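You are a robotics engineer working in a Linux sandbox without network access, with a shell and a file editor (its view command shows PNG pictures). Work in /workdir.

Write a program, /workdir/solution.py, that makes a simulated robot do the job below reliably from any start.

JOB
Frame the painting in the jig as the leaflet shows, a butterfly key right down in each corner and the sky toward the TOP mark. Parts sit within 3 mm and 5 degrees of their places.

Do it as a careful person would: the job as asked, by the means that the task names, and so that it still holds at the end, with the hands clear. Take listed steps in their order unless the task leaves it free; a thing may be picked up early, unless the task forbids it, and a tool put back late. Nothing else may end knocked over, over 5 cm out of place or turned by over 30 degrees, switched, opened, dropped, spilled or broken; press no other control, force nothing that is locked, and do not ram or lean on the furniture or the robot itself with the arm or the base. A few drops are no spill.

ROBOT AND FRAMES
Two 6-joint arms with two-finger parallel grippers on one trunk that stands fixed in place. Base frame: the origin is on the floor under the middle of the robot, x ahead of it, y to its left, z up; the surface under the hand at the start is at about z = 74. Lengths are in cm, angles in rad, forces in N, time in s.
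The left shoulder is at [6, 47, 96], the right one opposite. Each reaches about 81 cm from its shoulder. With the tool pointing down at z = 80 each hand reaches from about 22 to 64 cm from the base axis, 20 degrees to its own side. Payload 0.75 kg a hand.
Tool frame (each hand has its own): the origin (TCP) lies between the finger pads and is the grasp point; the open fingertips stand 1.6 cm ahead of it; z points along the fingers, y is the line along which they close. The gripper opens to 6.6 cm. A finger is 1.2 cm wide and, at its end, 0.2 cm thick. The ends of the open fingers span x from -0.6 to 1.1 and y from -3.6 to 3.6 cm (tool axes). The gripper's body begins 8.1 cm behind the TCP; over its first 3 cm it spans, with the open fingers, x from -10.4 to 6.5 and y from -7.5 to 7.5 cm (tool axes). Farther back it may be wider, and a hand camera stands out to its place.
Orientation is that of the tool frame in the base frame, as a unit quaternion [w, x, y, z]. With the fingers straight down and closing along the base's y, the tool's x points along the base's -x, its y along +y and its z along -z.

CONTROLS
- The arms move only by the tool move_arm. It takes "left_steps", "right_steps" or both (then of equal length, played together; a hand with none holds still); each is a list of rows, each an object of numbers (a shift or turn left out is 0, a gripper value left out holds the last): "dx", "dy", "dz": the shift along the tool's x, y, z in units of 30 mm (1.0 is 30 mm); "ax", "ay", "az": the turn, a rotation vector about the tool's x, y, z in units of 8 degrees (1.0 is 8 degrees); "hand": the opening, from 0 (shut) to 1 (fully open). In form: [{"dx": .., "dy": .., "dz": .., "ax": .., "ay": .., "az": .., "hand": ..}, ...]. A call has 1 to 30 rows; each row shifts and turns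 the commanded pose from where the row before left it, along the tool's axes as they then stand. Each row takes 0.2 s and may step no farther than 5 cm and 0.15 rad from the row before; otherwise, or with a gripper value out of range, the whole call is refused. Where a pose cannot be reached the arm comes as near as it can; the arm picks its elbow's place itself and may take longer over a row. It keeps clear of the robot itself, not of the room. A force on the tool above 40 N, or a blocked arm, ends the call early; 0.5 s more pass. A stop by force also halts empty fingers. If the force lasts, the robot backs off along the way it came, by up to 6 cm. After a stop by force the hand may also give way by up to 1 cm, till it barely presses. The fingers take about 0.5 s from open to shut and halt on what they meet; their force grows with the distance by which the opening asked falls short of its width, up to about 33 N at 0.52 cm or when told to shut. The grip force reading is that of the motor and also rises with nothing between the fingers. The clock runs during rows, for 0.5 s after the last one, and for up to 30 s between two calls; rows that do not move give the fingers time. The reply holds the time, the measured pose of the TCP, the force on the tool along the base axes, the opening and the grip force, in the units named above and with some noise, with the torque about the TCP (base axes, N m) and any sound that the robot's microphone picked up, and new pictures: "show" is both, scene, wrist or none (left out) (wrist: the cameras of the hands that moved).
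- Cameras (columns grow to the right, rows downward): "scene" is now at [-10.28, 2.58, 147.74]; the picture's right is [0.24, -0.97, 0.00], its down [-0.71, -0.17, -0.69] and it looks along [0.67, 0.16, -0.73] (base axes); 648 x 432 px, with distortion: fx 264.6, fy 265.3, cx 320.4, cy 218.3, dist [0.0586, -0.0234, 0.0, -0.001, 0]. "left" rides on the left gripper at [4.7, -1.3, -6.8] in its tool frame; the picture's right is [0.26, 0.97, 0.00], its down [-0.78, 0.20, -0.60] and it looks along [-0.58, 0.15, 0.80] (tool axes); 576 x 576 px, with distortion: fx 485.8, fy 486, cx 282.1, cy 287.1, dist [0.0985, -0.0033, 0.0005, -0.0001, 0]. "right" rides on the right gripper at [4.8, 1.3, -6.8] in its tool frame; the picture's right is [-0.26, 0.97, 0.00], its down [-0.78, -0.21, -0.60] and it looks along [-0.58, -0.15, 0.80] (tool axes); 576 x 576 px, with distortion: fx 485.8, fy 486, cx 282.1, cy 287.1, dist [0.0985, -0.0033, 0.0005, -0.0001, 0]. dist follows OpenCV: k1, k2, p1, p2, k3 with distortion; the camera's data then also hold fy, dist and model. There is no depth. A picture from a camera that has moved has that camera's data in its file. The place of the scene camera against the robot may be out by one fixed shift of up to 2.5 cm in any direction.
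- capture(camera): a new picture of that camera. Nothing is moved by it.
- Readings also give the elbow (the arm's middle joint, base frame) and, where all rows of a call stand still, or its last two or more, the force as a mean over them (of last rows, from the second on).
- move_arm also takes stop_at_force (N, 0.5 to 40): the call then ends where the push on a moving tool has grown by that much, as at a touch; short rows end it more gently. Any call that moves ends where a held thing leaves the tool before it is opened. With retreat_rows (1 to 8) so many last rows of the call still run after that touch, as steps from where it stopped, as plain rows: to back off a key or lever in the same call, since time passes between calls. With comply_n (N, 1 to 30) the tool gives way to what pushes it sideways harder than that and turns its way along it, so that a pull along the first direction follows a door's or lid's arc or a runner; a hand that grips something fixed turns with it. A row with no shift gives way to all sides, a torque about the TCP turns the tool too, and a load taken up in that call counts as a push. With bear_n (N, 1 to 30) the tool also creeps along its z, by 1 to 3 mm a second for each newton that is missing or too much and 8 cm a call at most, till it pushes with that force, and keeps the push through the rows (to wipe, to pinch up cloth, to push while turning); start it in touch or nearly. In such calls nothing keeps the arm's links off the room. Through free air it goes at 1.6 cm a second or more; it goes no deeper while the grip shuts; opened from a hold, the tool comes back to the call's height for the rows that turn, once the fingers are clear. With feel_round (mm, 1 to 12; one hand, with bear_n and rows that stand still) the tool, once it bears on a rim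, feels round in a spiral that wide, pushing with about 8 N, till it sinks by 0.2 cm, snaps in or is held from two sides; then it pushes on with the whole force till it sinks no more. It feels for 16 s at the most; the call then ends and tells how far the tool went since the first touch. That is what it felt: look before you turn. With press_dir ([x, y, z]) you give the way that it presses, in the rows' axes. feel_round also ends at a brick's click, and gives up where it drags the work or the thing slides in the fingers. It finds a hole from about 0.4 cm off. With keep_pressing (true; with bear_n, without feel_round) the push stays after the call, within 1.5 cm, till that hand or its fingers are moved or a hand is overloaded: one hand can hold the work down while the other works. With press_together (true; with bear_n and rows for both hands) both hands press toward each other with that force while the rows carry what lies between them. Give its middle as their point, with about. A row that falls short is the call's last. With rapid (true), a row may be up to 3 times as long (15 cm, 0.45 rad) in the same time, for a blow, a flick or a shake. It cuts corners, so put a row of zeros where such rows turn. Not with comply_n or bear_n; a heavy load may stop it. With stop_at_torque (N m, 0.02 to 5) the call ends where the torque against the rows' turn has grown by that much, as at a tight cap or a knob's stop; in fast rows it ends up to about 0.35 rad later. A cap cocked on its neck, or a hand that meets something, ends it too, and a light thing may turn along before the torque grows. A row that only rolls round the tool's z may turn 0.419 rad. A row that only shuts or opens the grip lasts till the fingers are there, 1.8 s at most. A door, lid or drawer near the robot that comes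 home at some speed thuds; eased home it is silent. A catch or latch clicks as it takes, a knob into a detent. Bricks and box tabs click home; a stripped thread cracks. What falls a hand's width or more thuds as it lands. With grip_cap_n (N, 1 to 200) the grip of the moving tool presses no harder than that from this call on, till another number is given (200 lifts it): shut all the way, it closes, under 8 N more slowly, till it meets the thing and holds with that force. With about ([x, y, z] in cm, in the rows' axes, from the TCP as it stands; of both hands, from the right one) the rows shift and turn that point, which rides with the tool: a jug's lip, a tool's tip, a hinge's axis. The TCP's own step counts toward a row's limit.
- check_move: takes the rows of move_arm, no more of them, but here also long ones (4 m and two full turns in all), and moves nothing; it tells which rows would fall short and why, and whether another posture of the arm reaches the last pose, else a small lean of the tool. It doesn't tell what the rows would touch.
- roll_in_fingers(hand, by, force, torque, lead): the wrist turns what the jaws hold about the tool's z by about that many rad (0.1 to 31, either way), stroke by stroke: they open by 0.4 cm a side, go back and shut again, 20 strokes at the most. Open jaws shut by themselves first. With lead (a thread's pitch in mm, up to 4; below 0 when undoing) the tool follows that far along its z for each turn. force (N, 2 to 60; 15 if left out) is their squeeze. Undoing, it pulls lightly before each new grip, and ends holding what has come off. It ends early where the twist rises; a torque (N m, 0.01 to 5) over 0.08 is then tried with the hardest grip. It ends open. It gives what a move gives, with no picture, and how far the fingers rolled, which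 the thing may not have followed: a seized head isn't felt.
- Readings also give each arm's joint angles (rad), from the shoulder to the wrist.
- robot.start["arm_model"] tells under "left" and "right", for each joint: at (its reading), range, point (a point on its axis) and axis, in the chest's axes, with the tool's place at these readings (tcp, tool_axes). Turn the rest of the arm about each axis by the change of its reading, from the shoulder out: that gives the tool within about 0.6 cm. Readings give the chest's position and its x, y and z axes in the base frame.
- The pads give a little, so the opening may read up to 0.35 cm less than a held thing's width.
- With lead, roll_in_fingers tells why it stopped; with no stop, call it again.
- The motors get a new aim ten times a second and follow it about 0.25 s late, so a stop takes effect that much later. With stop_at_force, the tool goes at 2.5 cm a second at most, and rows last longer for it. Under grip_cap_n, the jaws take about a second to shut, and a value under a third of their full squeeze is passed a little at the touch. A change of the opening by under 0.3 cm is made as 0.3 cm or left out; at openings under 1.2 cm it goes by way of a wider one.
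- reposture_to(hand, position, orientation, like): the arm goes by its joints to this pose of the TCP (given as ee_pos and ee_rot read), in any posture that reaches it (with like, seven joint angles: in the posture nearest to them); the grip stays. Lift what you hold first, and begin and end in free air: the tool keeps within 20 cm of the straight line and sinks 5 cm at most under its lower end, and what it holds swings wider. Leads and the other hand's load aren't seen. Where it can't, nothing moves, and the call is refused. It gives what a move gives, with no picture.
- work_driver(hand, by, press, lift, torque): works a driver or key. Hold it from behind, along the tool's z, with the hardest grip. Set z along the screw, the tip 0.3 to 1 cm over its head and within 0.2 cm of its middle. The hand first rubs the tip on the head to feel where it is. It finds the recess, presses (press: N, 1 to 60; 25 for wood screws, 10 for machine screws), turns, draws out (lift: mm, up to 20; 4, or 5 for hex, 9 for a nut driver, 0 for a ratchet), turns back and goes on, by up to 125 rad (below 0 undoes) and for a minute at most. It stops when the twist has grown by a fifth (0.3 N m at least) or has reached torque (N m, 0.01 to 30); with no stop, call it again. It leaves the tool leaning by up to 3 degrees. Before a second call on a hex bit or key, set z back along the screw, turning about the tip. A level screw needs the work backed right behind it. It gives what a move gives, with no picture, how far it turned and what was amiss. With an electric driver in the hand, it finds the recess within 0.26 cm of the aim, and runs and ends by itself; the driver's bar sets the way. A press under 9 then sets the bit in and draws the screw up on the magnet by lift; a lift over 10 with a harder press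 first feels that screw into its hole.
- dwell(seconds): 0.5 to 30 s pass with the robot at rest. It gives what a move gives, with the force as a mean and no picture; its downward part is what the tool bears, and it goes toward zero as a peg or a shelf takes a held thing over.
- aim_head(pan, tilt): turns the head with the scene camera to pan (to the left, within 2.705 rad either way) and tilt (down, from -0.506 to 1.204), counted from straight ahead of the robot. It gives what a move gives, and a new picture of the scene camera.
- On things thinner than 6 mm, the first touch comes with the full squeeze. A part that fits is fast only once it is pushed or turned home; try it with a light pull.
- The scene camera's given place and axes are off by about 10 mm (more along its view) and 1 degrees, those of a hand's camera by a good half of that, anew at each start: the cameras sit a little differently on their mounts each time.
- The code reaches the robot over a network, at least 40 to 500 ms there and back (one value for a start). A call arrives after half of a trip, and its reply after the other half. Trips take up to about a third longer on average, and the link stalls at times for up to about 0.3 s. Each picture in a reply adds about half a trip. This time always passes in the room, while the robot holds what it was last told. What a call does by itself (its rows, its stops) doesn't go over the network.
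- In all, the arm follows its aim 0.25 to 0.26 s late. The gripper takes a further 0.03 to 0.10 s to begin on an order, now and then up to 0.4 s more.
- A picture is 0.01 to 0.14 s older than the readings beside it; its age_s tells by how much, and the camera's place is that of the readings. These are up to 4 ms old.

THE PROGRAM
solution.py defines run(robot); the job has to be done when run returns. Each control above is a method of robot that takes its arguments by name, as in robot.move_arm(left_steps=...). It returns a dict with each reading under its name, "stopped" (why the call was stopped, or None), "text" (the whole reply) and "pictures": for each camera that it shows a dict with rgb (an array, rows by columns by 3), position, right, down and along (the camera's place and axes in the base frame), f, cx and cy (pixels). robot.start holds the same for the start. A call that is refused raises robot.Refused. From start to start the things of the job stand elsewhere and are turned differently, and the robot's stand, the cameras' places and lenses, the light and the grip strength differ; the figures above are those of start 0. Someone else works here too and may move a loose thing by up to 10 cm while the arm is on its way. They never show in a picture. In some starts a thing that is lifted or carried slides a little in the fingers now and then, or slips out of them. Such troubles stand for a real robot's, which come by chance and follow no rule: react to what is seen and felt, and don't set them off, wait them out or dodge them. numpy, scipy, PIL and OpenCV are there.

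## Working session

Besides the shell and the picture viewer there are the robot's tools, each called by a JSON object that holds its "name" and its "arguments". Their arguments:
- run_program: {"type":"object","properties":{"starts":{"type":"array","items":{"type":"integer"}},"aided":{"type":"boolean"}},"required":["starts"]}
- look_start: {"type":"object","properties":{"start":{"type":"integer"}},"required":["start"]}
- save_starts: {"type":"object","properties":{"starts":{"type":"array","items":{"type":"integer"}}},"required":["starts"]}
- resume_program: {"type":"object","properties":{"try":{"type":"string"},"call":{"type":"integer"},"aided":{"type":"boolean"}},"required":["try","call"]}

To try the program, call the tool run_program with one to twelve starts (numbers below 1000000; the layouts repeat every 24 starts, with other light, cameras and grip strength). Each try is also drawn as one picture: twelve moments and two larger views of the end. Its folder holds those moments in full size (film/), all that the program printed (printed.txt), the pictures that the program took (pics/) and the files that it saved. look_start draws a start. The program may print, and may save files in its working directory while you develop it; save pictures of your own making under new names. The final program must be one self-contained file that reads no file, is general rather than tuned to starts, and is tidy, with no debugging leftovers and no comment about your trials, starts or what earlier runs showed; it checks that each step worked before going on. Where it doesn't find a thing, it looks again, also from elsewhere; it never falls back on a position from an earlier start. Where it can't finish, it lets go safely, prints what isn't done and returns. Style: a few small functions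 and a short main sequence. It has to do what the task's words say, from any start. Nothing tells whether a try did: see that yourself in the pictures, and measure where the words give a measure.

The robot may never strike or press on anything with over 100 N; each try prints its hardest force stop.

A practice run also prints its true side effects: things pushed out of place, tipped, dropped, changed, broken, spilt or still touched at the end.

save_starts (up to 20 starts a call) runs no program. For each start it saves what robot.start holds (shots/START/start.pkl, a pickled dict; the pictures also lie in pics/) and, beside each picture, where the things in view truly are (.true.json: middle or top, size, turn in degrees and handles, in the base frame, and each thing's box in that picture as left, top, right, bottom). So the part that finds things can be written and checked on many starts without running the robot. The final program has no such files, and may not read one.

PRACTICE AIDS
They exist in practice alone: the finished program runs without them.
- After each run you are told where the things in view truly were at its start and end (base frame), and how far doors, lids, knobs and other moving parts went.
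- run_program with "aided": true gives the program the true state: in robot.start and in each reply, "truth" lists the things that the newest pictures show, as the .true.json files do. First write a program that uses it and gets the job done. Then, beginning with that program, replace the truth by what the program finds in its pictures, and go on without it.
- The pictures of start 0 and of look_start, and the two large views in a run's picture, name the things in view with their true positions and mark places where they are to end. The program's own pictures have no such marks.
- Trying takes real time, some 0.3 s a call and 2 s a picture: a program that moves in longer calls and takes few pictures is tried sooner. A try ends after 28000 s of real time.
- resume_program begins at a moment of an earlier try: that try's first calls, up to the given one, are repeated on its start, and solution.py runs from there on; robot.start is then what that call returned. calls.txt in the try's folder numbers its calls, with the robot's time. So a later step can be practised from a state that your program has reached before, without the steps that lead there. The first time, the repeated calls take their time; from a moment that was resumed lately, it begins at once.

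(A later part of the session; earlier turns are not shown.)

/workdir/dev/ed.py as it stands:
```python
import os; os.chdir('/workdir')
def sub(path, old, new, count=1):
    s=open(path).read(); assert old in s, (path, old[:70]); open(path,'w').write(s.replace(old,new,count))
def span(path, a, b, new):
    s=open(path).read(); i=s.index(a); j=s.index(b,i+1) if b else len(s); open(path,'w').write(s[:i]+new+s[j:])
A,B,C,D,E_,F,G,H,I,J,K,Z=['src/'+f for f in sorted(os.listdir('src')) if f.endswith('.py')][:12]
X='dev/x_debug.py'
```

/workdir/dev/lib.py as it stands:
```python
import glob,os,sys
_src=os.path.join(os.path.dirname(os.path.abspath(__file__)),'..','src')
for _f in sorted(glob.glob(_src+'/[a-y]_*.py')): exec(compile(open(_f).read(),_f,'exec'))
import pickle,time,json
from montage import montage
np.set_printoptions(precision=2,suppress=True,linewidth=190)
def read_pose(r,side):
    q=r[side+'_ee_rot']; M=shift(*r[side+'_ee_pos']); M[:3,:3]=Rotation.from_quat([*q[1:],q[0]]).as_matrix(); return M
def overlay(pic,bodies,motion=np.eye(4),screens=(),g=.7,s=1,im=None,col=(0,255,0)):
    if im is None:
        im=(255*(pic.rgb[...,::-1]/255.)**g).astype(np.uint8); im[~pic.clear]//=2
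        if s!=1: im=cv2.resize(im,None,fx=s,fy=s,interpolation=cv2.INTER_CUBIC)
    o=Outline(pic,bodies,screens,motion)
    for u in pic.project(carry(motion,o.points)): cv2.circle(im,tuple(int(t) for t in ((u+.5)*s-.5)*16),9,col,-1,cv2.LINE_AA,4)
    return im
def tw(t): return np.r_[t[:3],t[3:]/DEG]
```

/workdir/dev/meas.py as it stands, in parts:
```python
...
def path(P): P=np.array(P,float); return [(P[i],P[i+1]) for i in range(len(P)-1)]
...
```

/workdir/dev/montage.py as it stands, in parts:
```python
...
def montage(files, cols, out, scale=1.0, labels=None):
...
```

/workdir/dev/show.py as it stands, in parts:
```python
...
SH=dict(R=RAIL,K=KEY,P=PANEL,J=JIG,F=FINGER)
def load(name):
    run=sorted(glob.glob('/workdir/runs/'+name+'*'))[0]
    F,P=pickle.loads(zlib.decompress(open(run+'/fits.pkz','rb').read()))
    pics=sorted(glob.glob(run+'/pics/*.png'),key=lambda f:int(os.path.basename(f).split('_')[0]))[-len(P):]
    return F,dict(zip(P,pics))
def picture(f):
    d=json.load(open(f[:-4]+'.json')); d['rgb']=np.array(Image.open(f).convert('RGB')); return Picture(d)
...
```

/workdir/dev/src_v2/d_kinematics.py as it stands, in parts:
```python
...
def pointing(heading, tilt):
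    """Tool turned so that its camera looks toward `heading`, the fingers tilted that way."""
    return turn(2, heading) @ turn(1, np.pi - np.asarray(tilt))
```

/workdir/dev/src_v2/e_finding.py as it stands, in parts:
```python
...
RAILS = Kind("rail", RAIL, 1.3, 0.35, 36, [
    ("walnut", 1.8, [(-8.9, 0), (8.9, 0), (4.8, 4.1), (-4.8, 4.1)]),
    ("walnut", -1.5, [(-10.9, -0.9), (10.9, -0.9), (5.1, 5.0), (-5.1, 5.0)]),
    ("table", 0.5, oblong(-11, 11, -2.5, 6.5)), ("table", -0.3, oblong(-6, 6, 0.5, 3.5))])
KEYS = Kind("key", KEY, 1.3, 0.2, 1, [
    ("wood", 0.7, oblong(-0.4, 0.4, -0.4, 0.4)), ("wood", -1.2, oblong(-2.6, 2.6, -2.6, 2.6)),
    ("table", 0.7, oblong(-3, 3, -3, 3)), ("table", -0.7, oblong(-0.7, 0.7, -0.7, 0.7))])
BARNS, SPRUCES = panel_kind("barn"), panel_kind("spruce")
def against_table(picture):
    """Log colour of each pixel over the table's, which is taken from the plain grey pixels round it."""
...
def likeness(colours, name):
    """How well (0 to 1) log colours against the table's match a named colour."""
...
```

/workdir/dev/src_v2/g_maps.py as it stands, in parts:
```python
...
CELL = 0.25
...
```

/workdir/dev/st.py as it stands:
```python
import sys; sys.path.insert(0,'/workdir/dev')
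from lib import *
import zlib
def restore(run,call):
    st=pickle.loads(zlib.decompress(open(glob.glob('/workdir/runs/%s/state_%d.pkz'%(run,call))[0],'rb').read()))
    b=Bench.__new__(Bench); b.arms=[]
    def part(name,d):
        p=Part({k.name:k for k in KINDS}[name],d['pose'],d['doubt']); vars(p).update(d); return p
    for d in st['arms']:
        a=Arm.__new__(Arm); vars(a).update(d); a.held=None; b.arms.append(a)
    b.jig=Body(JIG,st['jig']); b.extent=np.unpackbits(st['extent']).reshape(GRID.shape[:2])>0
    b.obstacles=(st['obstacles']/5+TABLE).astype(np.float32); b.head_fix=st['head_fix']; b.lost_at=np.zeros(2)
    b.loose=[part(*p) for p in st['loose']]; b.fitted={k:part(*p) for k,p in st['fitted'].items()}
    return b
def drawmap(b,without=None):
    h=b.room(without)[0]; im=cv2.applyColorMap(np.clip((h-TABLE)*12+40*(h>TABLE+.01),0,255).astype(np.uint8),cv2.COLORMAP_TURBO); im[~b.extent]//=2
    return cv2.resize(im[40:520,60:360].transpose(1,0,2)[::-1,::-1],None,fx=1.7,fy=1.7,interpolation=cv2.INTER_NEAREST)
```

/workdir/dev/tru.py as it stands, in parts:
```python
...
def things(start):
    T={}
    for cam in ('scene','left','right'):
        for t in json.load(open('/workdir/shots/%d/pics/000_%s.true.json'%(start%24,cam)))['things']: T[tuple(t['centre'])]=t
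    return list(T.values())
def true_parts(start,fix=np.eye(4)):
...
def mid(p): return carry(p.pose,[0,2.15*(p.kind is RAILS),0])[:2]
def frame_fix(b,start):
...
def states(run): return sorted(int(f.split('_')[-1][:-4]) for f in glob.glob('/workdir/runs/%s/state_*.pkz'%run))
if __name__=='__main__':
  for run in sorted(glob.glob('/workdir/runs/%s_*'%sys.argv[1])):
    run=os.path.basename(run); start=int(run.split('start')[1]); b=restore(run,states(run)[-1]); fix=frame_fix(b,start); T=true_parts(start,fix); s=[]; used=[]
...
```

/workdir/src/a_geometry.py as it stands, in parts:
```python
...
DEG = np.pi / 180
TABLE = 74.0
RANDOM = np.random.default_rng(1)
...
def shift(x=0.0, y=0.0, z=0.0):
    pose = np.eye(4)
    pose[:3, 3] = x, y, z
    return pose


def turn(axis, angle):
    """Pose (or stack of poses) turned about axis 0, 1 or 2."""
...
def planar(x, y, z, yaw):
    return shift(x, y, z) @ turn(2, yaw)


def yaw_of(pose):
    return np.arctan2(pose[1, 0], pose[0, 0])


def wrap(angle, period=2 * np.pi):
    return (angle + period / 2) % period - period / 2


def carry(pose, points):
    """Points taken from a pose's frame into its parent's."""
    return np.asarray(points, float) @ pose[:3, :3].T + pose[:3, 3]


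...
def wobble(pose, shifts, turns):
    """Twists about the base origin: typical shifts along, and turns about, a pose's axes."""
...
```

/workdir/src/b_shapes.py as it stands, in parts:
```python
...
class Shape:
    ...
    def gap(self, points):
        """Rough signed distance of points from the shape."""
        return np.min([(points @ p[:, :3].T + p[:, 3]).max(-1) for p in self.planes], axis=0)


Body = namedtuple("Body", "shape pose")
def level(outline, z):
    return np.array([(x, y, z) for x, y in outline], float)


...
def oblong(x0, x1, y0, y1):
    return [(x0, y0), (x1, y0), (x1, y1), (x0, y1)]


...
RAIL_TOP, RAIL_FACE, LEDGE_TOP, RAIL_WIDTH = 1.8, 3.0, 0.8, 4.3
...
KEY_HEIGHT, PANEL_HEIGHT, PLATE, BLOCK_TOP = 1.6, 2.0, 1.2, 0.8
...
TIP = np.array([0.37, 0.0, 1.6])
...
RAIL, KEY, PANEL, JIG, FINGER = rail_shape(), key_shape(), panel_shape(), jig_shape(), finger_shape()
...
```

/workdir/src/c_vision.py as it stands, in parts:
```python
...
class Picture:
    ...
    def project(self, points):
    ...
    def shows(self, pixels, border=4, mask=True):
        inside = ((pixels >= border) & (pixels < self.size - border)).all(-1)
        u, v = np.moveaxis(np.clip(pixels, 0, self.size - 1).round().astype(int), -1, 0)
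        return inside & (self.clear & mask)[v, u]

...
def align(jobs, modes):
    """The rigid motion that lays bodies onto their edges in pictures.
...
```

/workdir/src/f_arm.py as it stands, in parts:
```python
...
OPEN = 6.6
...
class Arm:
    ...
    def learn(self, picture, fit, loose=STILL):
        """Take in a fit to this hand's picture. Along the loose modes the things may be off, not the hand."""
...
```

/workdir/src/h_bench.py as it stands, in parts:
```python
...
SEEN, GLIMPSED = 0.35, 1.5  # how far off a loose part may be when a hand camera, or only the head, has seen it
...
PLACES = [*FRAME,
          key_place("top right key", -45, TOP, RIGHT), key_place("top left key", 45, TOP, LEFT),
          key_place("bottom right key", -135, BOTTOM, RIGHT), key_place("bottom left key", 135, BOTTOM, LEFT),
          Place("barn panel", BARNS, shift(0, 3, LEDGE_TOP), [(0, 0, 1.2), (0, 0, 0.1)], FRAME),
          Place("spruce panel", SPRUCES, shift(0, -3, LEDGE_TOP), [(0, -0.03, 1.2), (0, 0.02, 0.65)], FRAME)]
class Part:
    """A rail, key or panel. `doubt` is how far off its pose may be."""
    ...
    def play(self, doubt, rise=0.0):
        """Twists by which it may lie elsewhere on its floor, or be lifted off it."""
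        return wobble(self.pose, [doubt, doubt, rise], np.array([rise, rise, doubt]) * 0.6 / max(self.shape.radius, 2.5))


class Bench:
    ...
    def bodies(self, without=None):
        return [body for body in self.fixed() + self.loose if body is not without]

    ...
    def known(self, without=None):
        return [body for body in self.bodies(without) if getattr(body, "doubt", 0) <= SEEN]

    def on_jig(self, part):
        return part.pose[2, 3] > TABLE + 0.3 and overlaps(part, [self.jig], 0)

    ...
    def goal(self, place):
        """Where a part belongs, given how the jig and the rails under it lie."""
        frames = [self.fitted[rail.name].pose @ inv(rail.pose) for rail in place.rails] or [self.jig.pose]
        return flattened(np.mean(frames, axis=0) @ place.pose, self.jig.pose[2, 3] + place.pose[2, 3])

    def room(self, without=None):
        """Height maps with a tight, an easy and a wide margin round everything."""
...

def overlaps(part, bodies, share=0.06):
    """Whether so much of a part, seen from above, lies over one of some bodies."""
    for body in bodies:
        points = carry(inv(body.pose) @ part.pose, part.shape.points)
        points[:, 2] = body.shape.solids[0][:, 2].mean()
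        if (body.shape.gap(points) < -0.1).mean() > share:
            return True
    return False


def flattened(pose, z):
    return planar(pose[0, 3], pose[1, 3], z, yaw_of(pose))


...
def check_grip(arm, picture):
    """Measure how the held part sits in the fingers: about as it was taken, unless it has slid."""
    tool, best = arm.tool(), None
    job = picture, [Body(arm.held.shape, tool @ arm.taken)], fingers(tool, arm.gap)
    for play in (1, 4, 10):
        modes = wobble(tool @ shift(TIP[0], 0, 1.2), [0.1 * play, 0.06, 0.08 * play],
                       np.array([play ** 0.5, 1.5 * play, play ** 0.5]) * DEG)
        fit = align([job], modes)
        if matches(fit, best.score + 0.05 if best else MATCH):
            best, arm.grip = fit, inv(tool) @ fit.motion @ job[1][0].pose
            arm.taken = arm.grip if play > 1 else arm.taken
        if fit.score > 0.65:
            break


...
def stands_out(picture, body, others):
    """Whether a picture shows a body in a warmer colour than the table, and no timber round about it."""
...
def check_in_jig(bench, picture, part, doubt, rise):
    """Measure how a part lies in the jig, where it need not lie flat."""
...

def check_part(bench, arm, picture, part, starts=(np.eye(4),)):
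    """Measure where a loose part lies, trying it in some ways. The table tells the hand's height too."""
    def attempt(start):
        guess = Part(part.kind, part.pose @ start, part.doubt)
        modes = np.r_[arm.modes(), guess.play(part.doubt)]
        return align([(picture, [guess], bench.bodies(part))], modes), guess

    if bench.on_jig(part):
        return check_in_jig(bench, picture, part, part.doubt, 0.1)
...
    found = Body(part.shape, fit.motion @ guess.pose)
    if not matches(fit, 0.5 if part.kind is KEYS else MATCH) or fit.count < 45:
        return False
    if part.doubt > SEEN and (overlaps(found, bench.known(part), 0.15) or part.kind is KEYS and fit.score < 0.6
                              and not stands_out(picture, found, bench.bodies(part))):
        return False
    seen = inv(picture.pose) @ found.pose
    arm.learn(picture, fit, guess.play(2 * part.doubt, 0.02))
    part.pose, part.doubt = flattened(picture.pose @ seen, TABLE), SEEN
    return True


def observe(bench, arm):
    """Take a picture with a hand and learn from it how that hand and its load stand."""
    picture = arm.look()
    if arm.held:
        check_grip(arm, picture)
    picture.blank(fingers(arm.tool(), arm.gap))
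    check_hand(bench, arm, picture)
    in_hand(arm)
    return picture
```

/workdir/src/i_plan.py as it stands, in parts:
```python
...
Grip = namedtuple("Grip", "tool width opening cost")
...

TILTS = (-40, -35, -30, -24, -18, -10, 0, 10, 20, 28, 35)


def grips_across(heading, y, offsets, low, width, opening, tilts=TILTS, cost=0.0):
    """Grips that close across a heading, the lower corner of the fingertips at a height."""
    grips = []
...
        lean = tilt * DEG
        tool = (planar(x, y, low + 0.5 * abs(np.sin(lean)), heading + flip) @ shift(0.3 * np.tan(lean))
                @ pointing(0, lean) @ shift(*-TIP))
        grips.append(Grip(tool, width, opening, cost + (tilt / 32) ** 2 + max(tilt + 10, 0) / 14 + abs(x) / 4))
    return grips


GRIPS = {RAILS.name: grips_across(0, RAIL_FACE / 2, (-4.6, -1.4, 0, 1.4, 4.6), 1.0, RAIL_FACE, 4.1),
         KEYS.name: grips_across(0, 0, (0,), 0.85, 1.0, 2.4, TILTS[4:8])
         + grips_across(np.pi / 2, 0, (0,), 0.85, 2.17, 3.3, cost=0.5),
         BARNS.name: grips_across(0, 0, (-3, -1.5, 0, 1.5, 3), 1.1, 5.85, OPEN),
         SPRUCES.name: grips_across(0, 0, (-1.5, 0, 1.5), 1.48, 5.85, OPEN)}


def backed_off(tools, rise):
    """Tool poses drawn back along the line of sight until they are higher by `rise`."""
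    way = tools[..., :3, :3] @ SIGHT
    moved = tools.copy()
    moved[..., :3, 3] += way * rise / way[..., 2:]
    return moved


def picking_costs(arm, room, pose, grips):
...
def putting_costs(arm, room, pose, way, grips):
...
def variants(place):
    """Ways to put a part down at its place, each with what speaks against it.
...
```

```bash
cd /workdir; cat > dev/t_scores.py <<'E'
from tru import *
from show import load,SH
import collections
S=collections.defaultdict(list)
for run in sorted(glob.glob('/workdir/runs/027_*')):
    run=os.path.basename(run); start=int(run.split('start')[1]); b=restore(run,states(run)[-1]); T=true_parts(start,frame_fix(b,start)); F,files=load(run)
    groups=collections.defaultdict(list)
    for f in F:
        if len(f[3])==1 and f[3][0][0] in 'RKP':
            n=f[3][0][0]; P=f[6][0]@f[3][0][1]; m=carry(P,[0,2.15*(n=='R'),0])[:2]
            c=[t for t in T if t.shape is SH[n] and norm(mid(t)-m)<1.3 and abs(wrap(yaw_of(P)-yaw_of(t.pose),2*np.pi if n=='R' else np.pi))<8*DEG]
            if f[6][2]>=45:
                if c: groups[n,f[0],id(c[0])].append((f[6][1],f[6][2],start,f[0]))
                else: S[n,False].append((f[6][1],f[6][2],start,f[0],m.round(),round(min(norm(mid(t)-m) for t in T if t.shape is SH[n]),1)))
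    for k,v in groups.items(): S[k[0],True].append(max(v))
for n in 'RKP':
    t=sorted(S[n,True]); print(n,'true',len(t),np.percentile([x[0] for x in t],[2,5,10,25,50,90]),[('%.2f'%x[0],*x[1:]) for x in t[:6]])
    f=sorted(S[n,False],key=lambda x:-x[0]); print(n,'false',len(f),[('%.2f'%x[0],*x[1:4],x[4].tolist(),float(x[5])) for x in f[:12]])
E
cd dev; python3 t_scores.py
```

```text
R true 96 [0.59 0.62 0.65 0.71 0.76 0.84] [('0.57', 386, 24, 33), ('0.59', 377, 29, 31), ('0.59', 381, 32, 32), ('0.62', 374, 35, 29), ('0.62', 330, 28, 60), ('0.62', 334, 29, 35)]
R false 239 [('0.50', 301, 28, 77, [69.0, -19.0], 42.6), ('0.50', 207, 33, 55, [38.0, -32.0], 47.2), ('0.50', 250, 27, 75, [71.0, -8.0], 34.9), ('0.49', 376, 26, 36, [59.0, 24.0], 1.4), ('0.49', 253, 34, 80, [73.0, -31.0], 50.6), ('0.48', 334, 34, 61, [35.0, 30.0], 9.0), ('0.48', 378, 28, 32, [37.0, 25.0], 1.7), ('0.48', 145, 27, 35, [77.0, 9.0], 24.1), ('0.48', 373, 34, 29, [37.0, 10.0], 1.7), ('0.46', 380, 25, 30, [39.0, 12.0], 1.6), ('0.46', 234, 25, 30, [41.0, 5.0], 8.6), ('0.46', 247, 33, 32, [39.0, 32.0], 1.7)]
K true 156 [0.57 0.6  0.62 0.65 0.7  0.79] [('0.28', 64, 31, 52), ('0.55', 110, 32, 40), ('0.56', 116, 24, 38), ('0.57', 99, 24, 38), ('0.57', 118, 32, 37), ('0.59', 118, 29, 40)]
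K false 1549 [('0.57', 53, 28, 62, [50.0, -23.0], 0.3), ('0.55', 49, 25, 90, [56.0, 46.0], 59.0), ('0.55', 49, 31, 61, [32.0, 31.0], 55.5), ('0.53', 77, 32, 34, [33.0, 25.0], 52.1), ('0.53', 46, 33, 60, [61.0, -18.0], 0.7), ('0.52', 55, 25, 69, [53.0, -30.0], 0.9), ('0.51', 47, 34, 72, [49.0, -48.0], 0.9), ('0.50', 52, 25, 84, [56.0, 14.0], 27.7), ('0.50', 61, 25, 69, [53.0, -30.0], 0.9), ('0.50', 68, 28, 43, [38.0, 8.0], 31.3), ('0.50', 79, 28, 54, [37.0, 9.0], 32.5), ('0.50', 47, 25, 36, [33.0, 21.0], 46.4)]
P true 43 [0.67 0.68 0.74 0.78 0.83 0.88] [('0.65', 231, 31, 58), ('0.67', 236, 24, 46), ('0.68', 232, 33, 52), ('0.70', 239, 30, 54), ('0.73', 174, 26, 45), ('0.76', 226, 35, 71)]
P false 3 [('0.34', 135, 34, 80, [88.0, -48.0], 53.3), ('0.25', 128, 35, 86, [83.0, 48.0], 78.2), ('0.15', 100, 35, 86, [90.0, 54.0], 86.1)]
```

```bash
cd /workdir; python3 - <<'E'
import sys; sys.path.insert(0,'dev')
from ed import *
span(H,"def overlaps(","def flattened(",'''def overlaps(part, bodies, share=0.1):
    """Whether more than a share of a part, seen from above, lies over one of some bodies."""
    middle = part.shape.points.mean(0)
    inside = np.concatenate([middle + size * (part.shape.points[::3] - middle) for size in (0.3, 0.6, 0.8)])
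    for body in bodies:
        points = carry(inv(body.pose) @ part.pose, inside)
        points[:, 2] = body.shape.solids[0][:, 2].mean()
        if (body.shape.gap(points) < 0).mean() > share:
            return True
    return False


''')
span(H,"def check_part(","def observe(",'''def name_panel(picture, part):
    """Give a panel the motif and the way up that its colours show."""
    colours, mixes = against_table(picture), RANDOM.dirichlet(np.full(4, 0.5), 300)

    def agreement(kind, pose):
        total = 0
        for colour, weight, outline in kind.patches:
            pixels = picture.project(carry(pose, mixes @ level(outline, PANEL_HEIGHT)))
            u, v = pixels[picture.shows(pixels)].round().astype(int).T
            total += weight * likeness(colours[v, u], colour).sum()
        return total

    ways = itertools.product((BARNS, SPRUCES), (part.pose, part.pose @ turn(2, np.pi)))
    part.kind, part.pose = max(ways, key=lambda way: agreement(*way))


def is_new_part(bench, picture, part, found, fit):
    """Whether a first match is beyond doubt: it rests on enough edges, takes up free room, and has its colour."""
    return ((fit.score - 0.3) * np.sqrt(fit.count) > 2.3 and not overlaps(found, bench.known(part))
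            and (part.kind is not KEYS or fit.score > 0.6 or stands_out(picture, found, bench.bodies(part))))


def check_part(bench, arm, picture, part, starts=(np.eye(4),)):
    """Measure where a loose part lies, trying it in some ways. The table tells the hand's height too."""
    def attempt(start):
        guess = Part(part.kind, part.pose @ start, part.doubt)
        modes = np.r_[arm.modes(), guess.play(part.doubt)]
        return align([(picture, [guess], bench.bodies(part))], modes), guess

    if bench.on_jig(part):
        return check_in_jig(bench, picture, part, part.doubt, 0.1)
    fit, guess = max(map(attempt, starts), key=lambda pair: pair[0].score * (pair[0].count >= 45))
    found, new = Body(part.shape, fit.motion @ guess.pose), part.doubt > SEEN
    if fit.score < 0.52 or fit.count < 45 or new and not is_new_part(bench, picture, part, found, fit):
        return False
    seen = inv(picture.pose) @ found.pose
    arm.learn(picture, fit, guess.play(2 * part.doubt, 0.02))
    part.pose, part.doubt = flattened(picture.pose @ seen, TABLE), SEEN
    if new and part.shape is PANEL:
        name_panel(picture, part)
    return True


''')
span(H,"    for play in (1, 4, 10):","        fit = align([job], modes)",'''    for play, rock in ((1, 1), (4, 2), (10, 7)):
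        modes = wobble(tool @ shift(TIP[0], 0, 1.2), [0.1 * play, 0.06, 0.08 * play],
                       np.array([rock, 1.5 * play, rock]) * DEG)
''')
span(I,"TILTS = (","def backed_off",'''TILTS = (-40, -35, -30, -24, -18, -10, 0, 10, 20, 28, 35)


def grips_across(middle, offsets, width, opening, cost=0.0, tilts=TILTS, roll=0):
    """Grips that close along the y axis of a pose, the lower corners of the fingertips level with it."""
    grips = []
    for x, flip, tilt in itertools.product(offsets, (0, np.pi), tilts):
        lean = tilt * DEG
        tool = (middle @ shift(x) @ turn(0, roll * DEG) @ planar(0, 0, 0.5 * abs(np.sin(lean)), flip)
                @ shift(0.3 * np.tan(lean)) @ pointing(0, lean) @ shift(*-TIP))
        grips.append(Grip(tool, width, opening, cost + (tilt / 32) ** 2 + max(tilt + 10, 0) / 14 + abs(x) / 4))
    return grips


GRIPS = {RAILS.name: grips_across(shift(0, 1.5, 1.0), (-4.6, -1.4, 0, 1.4, 4.6), RAIL_FACE, 4.1)
         + grips_across(shift(0, 1.5, 0.78), (-1.4, 0, 1.4), 3.1, 4.6, 5, TILTS[1:9], 16)
         + grips_across(shift(0, 2.15, 0.95), (-1.4, 0, 1.4), 4.4, 5.9, 5, TILTS[1:9], -15),
         KEYS.name: grips_across(shift(z=0.85), (0,), 1.0, 2.4, 0, TILTS[4:8])
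         + grips_across(shift(z=0.85), (0,), 1.0, 2.4, 2, TILTS[:4] + TILTS[8:])
         + grips_across(planar(0, 0, 0.85, np.pi / 2), (0,), 2.17, 3.3, 0.3),
         BARNS.name: grips_across(shift(z=1.1), (-3, -1.5, 0, 1.5, 3), 5.85, OPEN),
         SPRUCES.name: grips_across(shift(z=1.48), (-1.5, 0, 1.5), 5.85, OPEN)}


''')
E
cat > dev/t_feas.py <<'E'
from tru import *
def f(c,grips):
    own=np.array([g.cost for g in grips]); i=(c+own).argmin(); return '  - ' if not np.isfinite(c[i]) else '%4.1f'%(c+own)[i]
for run in sorted(sum((glob.glob('/workdir/runs/%s_*'%a) for a in sys.argv[1:]),[])):
    run=os.path.basename(run); start=int(run.split('start')[1]); b=restore(run,states(run)[-1]); b.loose=true_parts(start,frame_fix(b,start)); out=[]
    for p in sorted(b.loose,key=lambda p:p.kind.name):
        g=GRIPS[p.kind.name]; room=b.room(p); out.append(p.kind.name[0]+f(np.min([picking_costs(a,room,p.pose,g) for a in b.arms],0),g))
    b.loose=[]; out.append('|')
    for pl in PLACES:
        g=GRIPS[pl.kind.name]; room=b.room()
        out.append(f(np.min([e+putting_costs(a,room,b.goal(w),w.way,g) for a in b.arms for e,w in variants(pl)],0),g)); b.fitted[pl.name]=Part(pl.kind,b.goal(pl),SEEN)
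    print(start,' '.join(out))
E
cd dev; time python3 t_feas.py 027
```

```text
24 b 0.1 k 7.8 k 1.2 k 0.3 k 0.1 r 0.1 r 0.1 r 0.1 r 5.1 s 0.1 |  5.5  0.3  0.6  0.3  3.5  3.8  0.1  1.4  1.8  1.1
25 b 0.3 k  -  k 0.1 k 0.1 k 0.1 r 0.1 r 0.1 r 0.1 r 5.1 s 0.1 |  3.2  0.1  0.3  0.1  0.9  3.8  0.1  0.1  0.9  0.3
26 b 0.1 k 0.1 k 0.4 k 0.1 k 0.1 r 0.1 r 0.1 r 0.1 r 0.1 s 0.1 |  3.1  0.1  0.1  0.1  3.2  4.0  0.1  0.1  0.7  0.3
27 b 0.1 k 1.2 k 0.3 k 0.1 k 0.1 r 0.1 r 0.1 r 0.1 r 5.1 s 0.1 |  4.0  0.1  0.1  0.1  1.2  3.9  0.1  0.1  0.9  0.3
28 b 0.1 k 0.1 k 1.1 k 0.1 k 1.0 r 0.1 r 0.7 r  -  r 5.1 s 0.1 |  3.1  0.1  0.3  0.1  1.0  3.8  0.1  0.1  0.9  0.3
29 b 0.1 k 0.4 k 0.1 k 0.4 k 0.1 r 0.1 r 0.1 r 0.1 r 0.1 s 0.1 |  3.1  0.1  0.1  0.1  2.6  3.7  0.1  0.1  0.3  0.1
30 b 0.1 k 0.1 k 0.5 k  -  k 0.1 r 0.1 r 0.1 r 0.1 r 2.1 s 0.1 |  3.1  0.1  0.1  0.1  0.9  4.9  0.1  0.1  0.9  0.3
31 b 0.3 k 0.1 k 0.1 k 0.1 k 0.1 r 0.1 r 0.1 r 0.1 r 0.1 s 0.1 |  1.5  0.1  0.1  0.1  0.4  3.8  0.1  0.1  0.1  0.1
32 b 0.1 k 4.2 k 2.6 k 0.6 k 0.1 r 0.1 r 0.1 r 0.1 r 0.1 s 0.1 |  3.1  0.1  0.3  0.1  3.2  3.8  0.1  0.1  0.9  0.3
33 b  -  k  -  k 0.1 k 0.1 k 0.1 r 0.1 r 0.1 r 0.1 r 0.1 s 0.1 |  3.7  0.1  0.3  0.1  0.7  3.4  0.1  0.1  0.9  0.3
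34 b 0.5 k 4.4 k 0.1 k 0.1 k 0.1 r 0.1 r 0.1 r 0.1 r  -  s 0.1 |  0.1  0.1  0.1  0.1  0.4  2.8  0.1  0.1  0.1  0.1
35 b 0.1 k 0.6 k 3.2 k 0.6 k 1.9 r 0.4 r 0.1 r 0.1 r 2.7 s 0.1 |  3.8  0.1  0.3  0.1  0.9  3.2  0.1  0.1  0.9  0.3
real	0m12.126s
user	0m8.912s
sys	0m0.230s
```

```bash
cd /workdir; cat > dev/t_why.py <<'E'
from tru import *
ims=[];labs=[]
for run in sys.argv[1:]:
    run=os.path.basename(glob.glob('/workdir/runs/'+run)[0]); start=int(run.split('start')[1]); b=restore(run,states(run)[-1]); fix=frame_fix(b,start); b.loose=true_parts(start,fix)
    im=drawmap(b)
    for t in things(start):
        if t['name'] in ('frame leaflet','soccer ball','blue bench tray','carrier end'):
            P=fix@planar(*t['centre'],t['yaw']*DEG); sx,sy=t['size'][:2]; c=carry(P,level(oblong(-sx/2,sx/2,-sy/2,sy/2),0))
            px=np.c_[(520-(c[:,1]+70)/CELL),(360-c[:,0]/CELL)]*1.7; cv2.polylines(im,[px.astype(np.int32)],True,(255,255,255),1)
            if run.endswith('25'): print(t)
    for p in b.loose:
        g=GRIPS[p.kind.name]; room=b.room(p)
        if not np.isfinite(np.min([picking_costs(a,room,p.pose,g) for a in b.arms])):
            free=[np.full_like(room[0],TABLE)]*3
            print(start,p.kind.name,mid(p).round(),round(yaw_of(p.pose)/DEG),'free',[picking_costs(a,free,p.pose,g).min().round(1) for a in b.arms],
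              'fingers only',[picking_costs(a,[room[0],room[1],free[0]],p.pose,g).min().round(1) for a in b.arms],'body only',[picking_costs(a,[free[0],free[0],room[2]],p.pose,g).min().round(1) for a in b.arms])
            m=mid(p); cv2.circle(im,(int((520-(m[1]+70)/CELL)*1.7),int((360-m[0]/CELL)*1.7)),22,(255,255,255),2)
    ims.append(im); labs.append(start)
montage(ims,2,'/workdir/dev/m.png',0.9,labs)
E
cd dev; python3 t_why.py 027_start25 027_start28 027_start30 027_start33 027_start34 027_start32
```

```text
{'name': 'carrier end', 'centre': [56.0, 50.5, 81.5], 'size': [2.8, 13.6, 15.0], 'yaw': -180.0, 'tilt': 0, 'foot_top_z': [74.0, 89.0]}
{'name': 'soccer ball', 'centre': [79.3, 34.3, 84.2], 'size': [19.6, 19.6, 19.6], 'yaw': -73.0, 'tilt': 19, 'foot_top_z': [71.0, 97.4]}
25 key [ 66. -12.] -172 free [np.float64(inf), np.float64(inf)] fingers only [np.float64(inf), np.float64(inf)] body only [np.float64(inf), np.float64(inf)]
28 rail [36. 38.] 177 free [np.float64(0.0), np.float64(inf)] fingers only [np.float64(inf), np.float64(inf)] body only [np.float64(inf), np.float64(inf)]
30 key [ 64. -12.] 27 free [np.float64(inf), np.float64(0.7)] fingers only [np.float64(inf), np.float64(0.7)] body only [np.float64(inf), np.float64(inf)]
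33 key [ 60. -18.] 26 free [np.float64(inf), np.float64(0.0)] fingers only [np.float64(inf), np.float64(0.0)] body only [np.float64(inf), np.float64(inf)]
33 barn panel [ 37. -34.] 33 free [np.float64(inf), np.float64(0.0)] fingers only [np.float64(inf), np.float64(inf)] body only [np.float64(inf), np.float64(inf)]
34 rail [54. 17.] -81 free [np.float64(0.0), np.float64(inf)] fingers only [np.float64(0.0), np.float64(inf)] body only [np.float64(inf), np.float64(inf)]
```

View /workdir/dev/m.png

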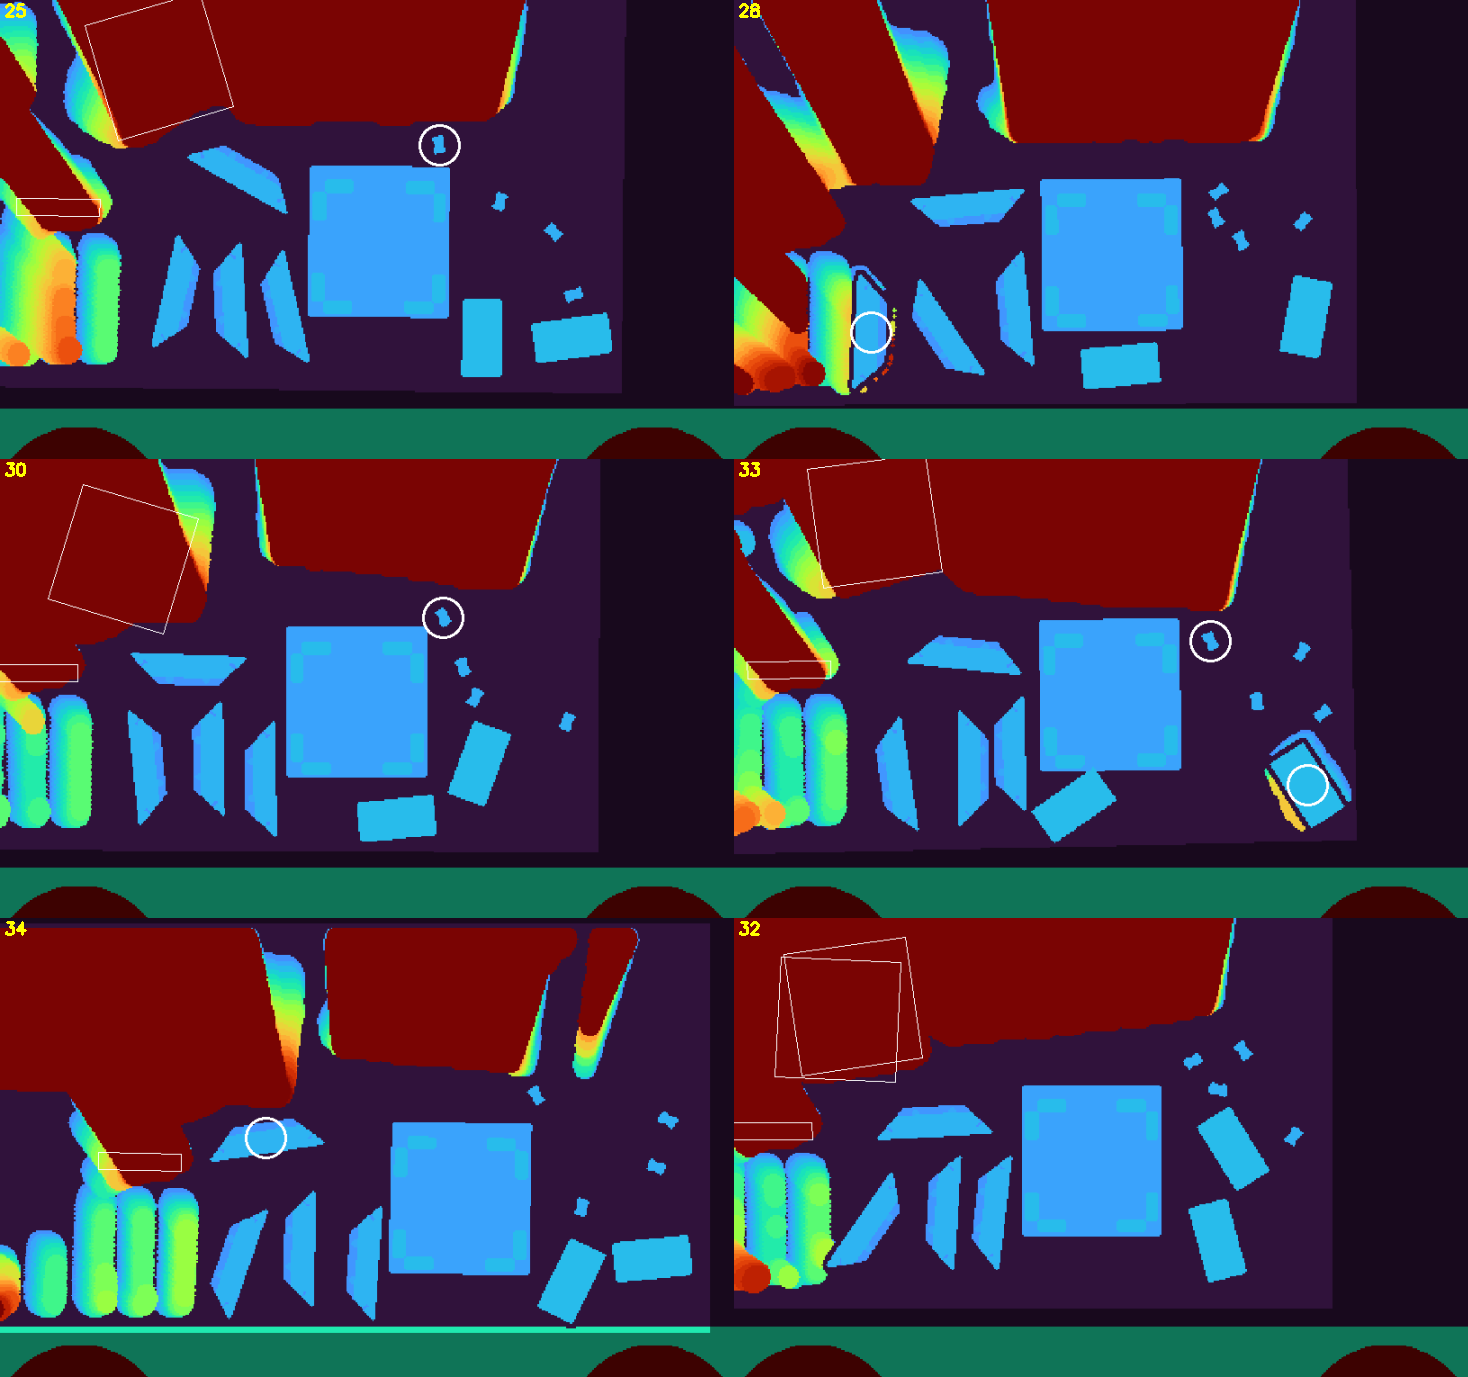

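```bash
cd /workdir; ls; wc -l src/*.py; ls dev; ls runs | tail -30
```

```text
dev
pics
runs
shots
solution.py
src
start0
   79 src/a_geometry.py
  149 src/b_shapes.py
  219 src/c_vision.py
   66 src/d_kinematics.py
   90 src/e_finding.py
  279 src/f_arm.py
   70 src/g_maps.py
  235 src/h_bench.py
  228 src/i_plan.py
  143 src/j_search.py
  221 src/k_skills.py
   42 src/z_main.py
 1821 total
base.py
build.py
cam.py
crop.py
ed.py
fing.py
fing2.py
heel.pkl
jig.pkl
jigs.pkl
kin.py
lg.sh
lib.py
m.png
m2.png
meas.py
montage.py
rail.pkl
show.py
src_v1
src_v2
st.py
t_bare.py
t_cls.py
t_col.py
t_fail.py
t_feas.py
t_fine.py
t_fine2.py
t_fine3.py
t_fine4.py
t_fine5.py
t_fine6.py
t_fine7.py
t_gap.py
t_grip.py
t_grip2.py
t_halves.py
t_heel.py
t_heel2.py
t_ident.py
t_ident2.py
t_jig.py
t_keyscore.py
t_keyshape.py
t_kin.py
t_ks2.py
t_mount.py
t_n0.py
t_obst.py
t_plan.py
t_scores.py
t_short.py
t_spot.py
t_spot2.py
t_step.py
t_top.py
t_why.py
tru.py
views.pkl
x_debug.py
x_fine.py
x_ident.py
x_keytest.py
x_short.py
x_survey.py
012_start12
013_start12
014_start12
015_start12
016_start12
017_start12
018_start12
019_start12
020_start12
021_start12
022_start12
023_start12
024_start12
025_start12
026_start0
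026_start1
026_start10
026_start7
027_start24
027_start25
027_start26
027_start27
027_start28
027_start29
027_start30
027_start31
027_start32
027_start33
027_start34
027_start35
```

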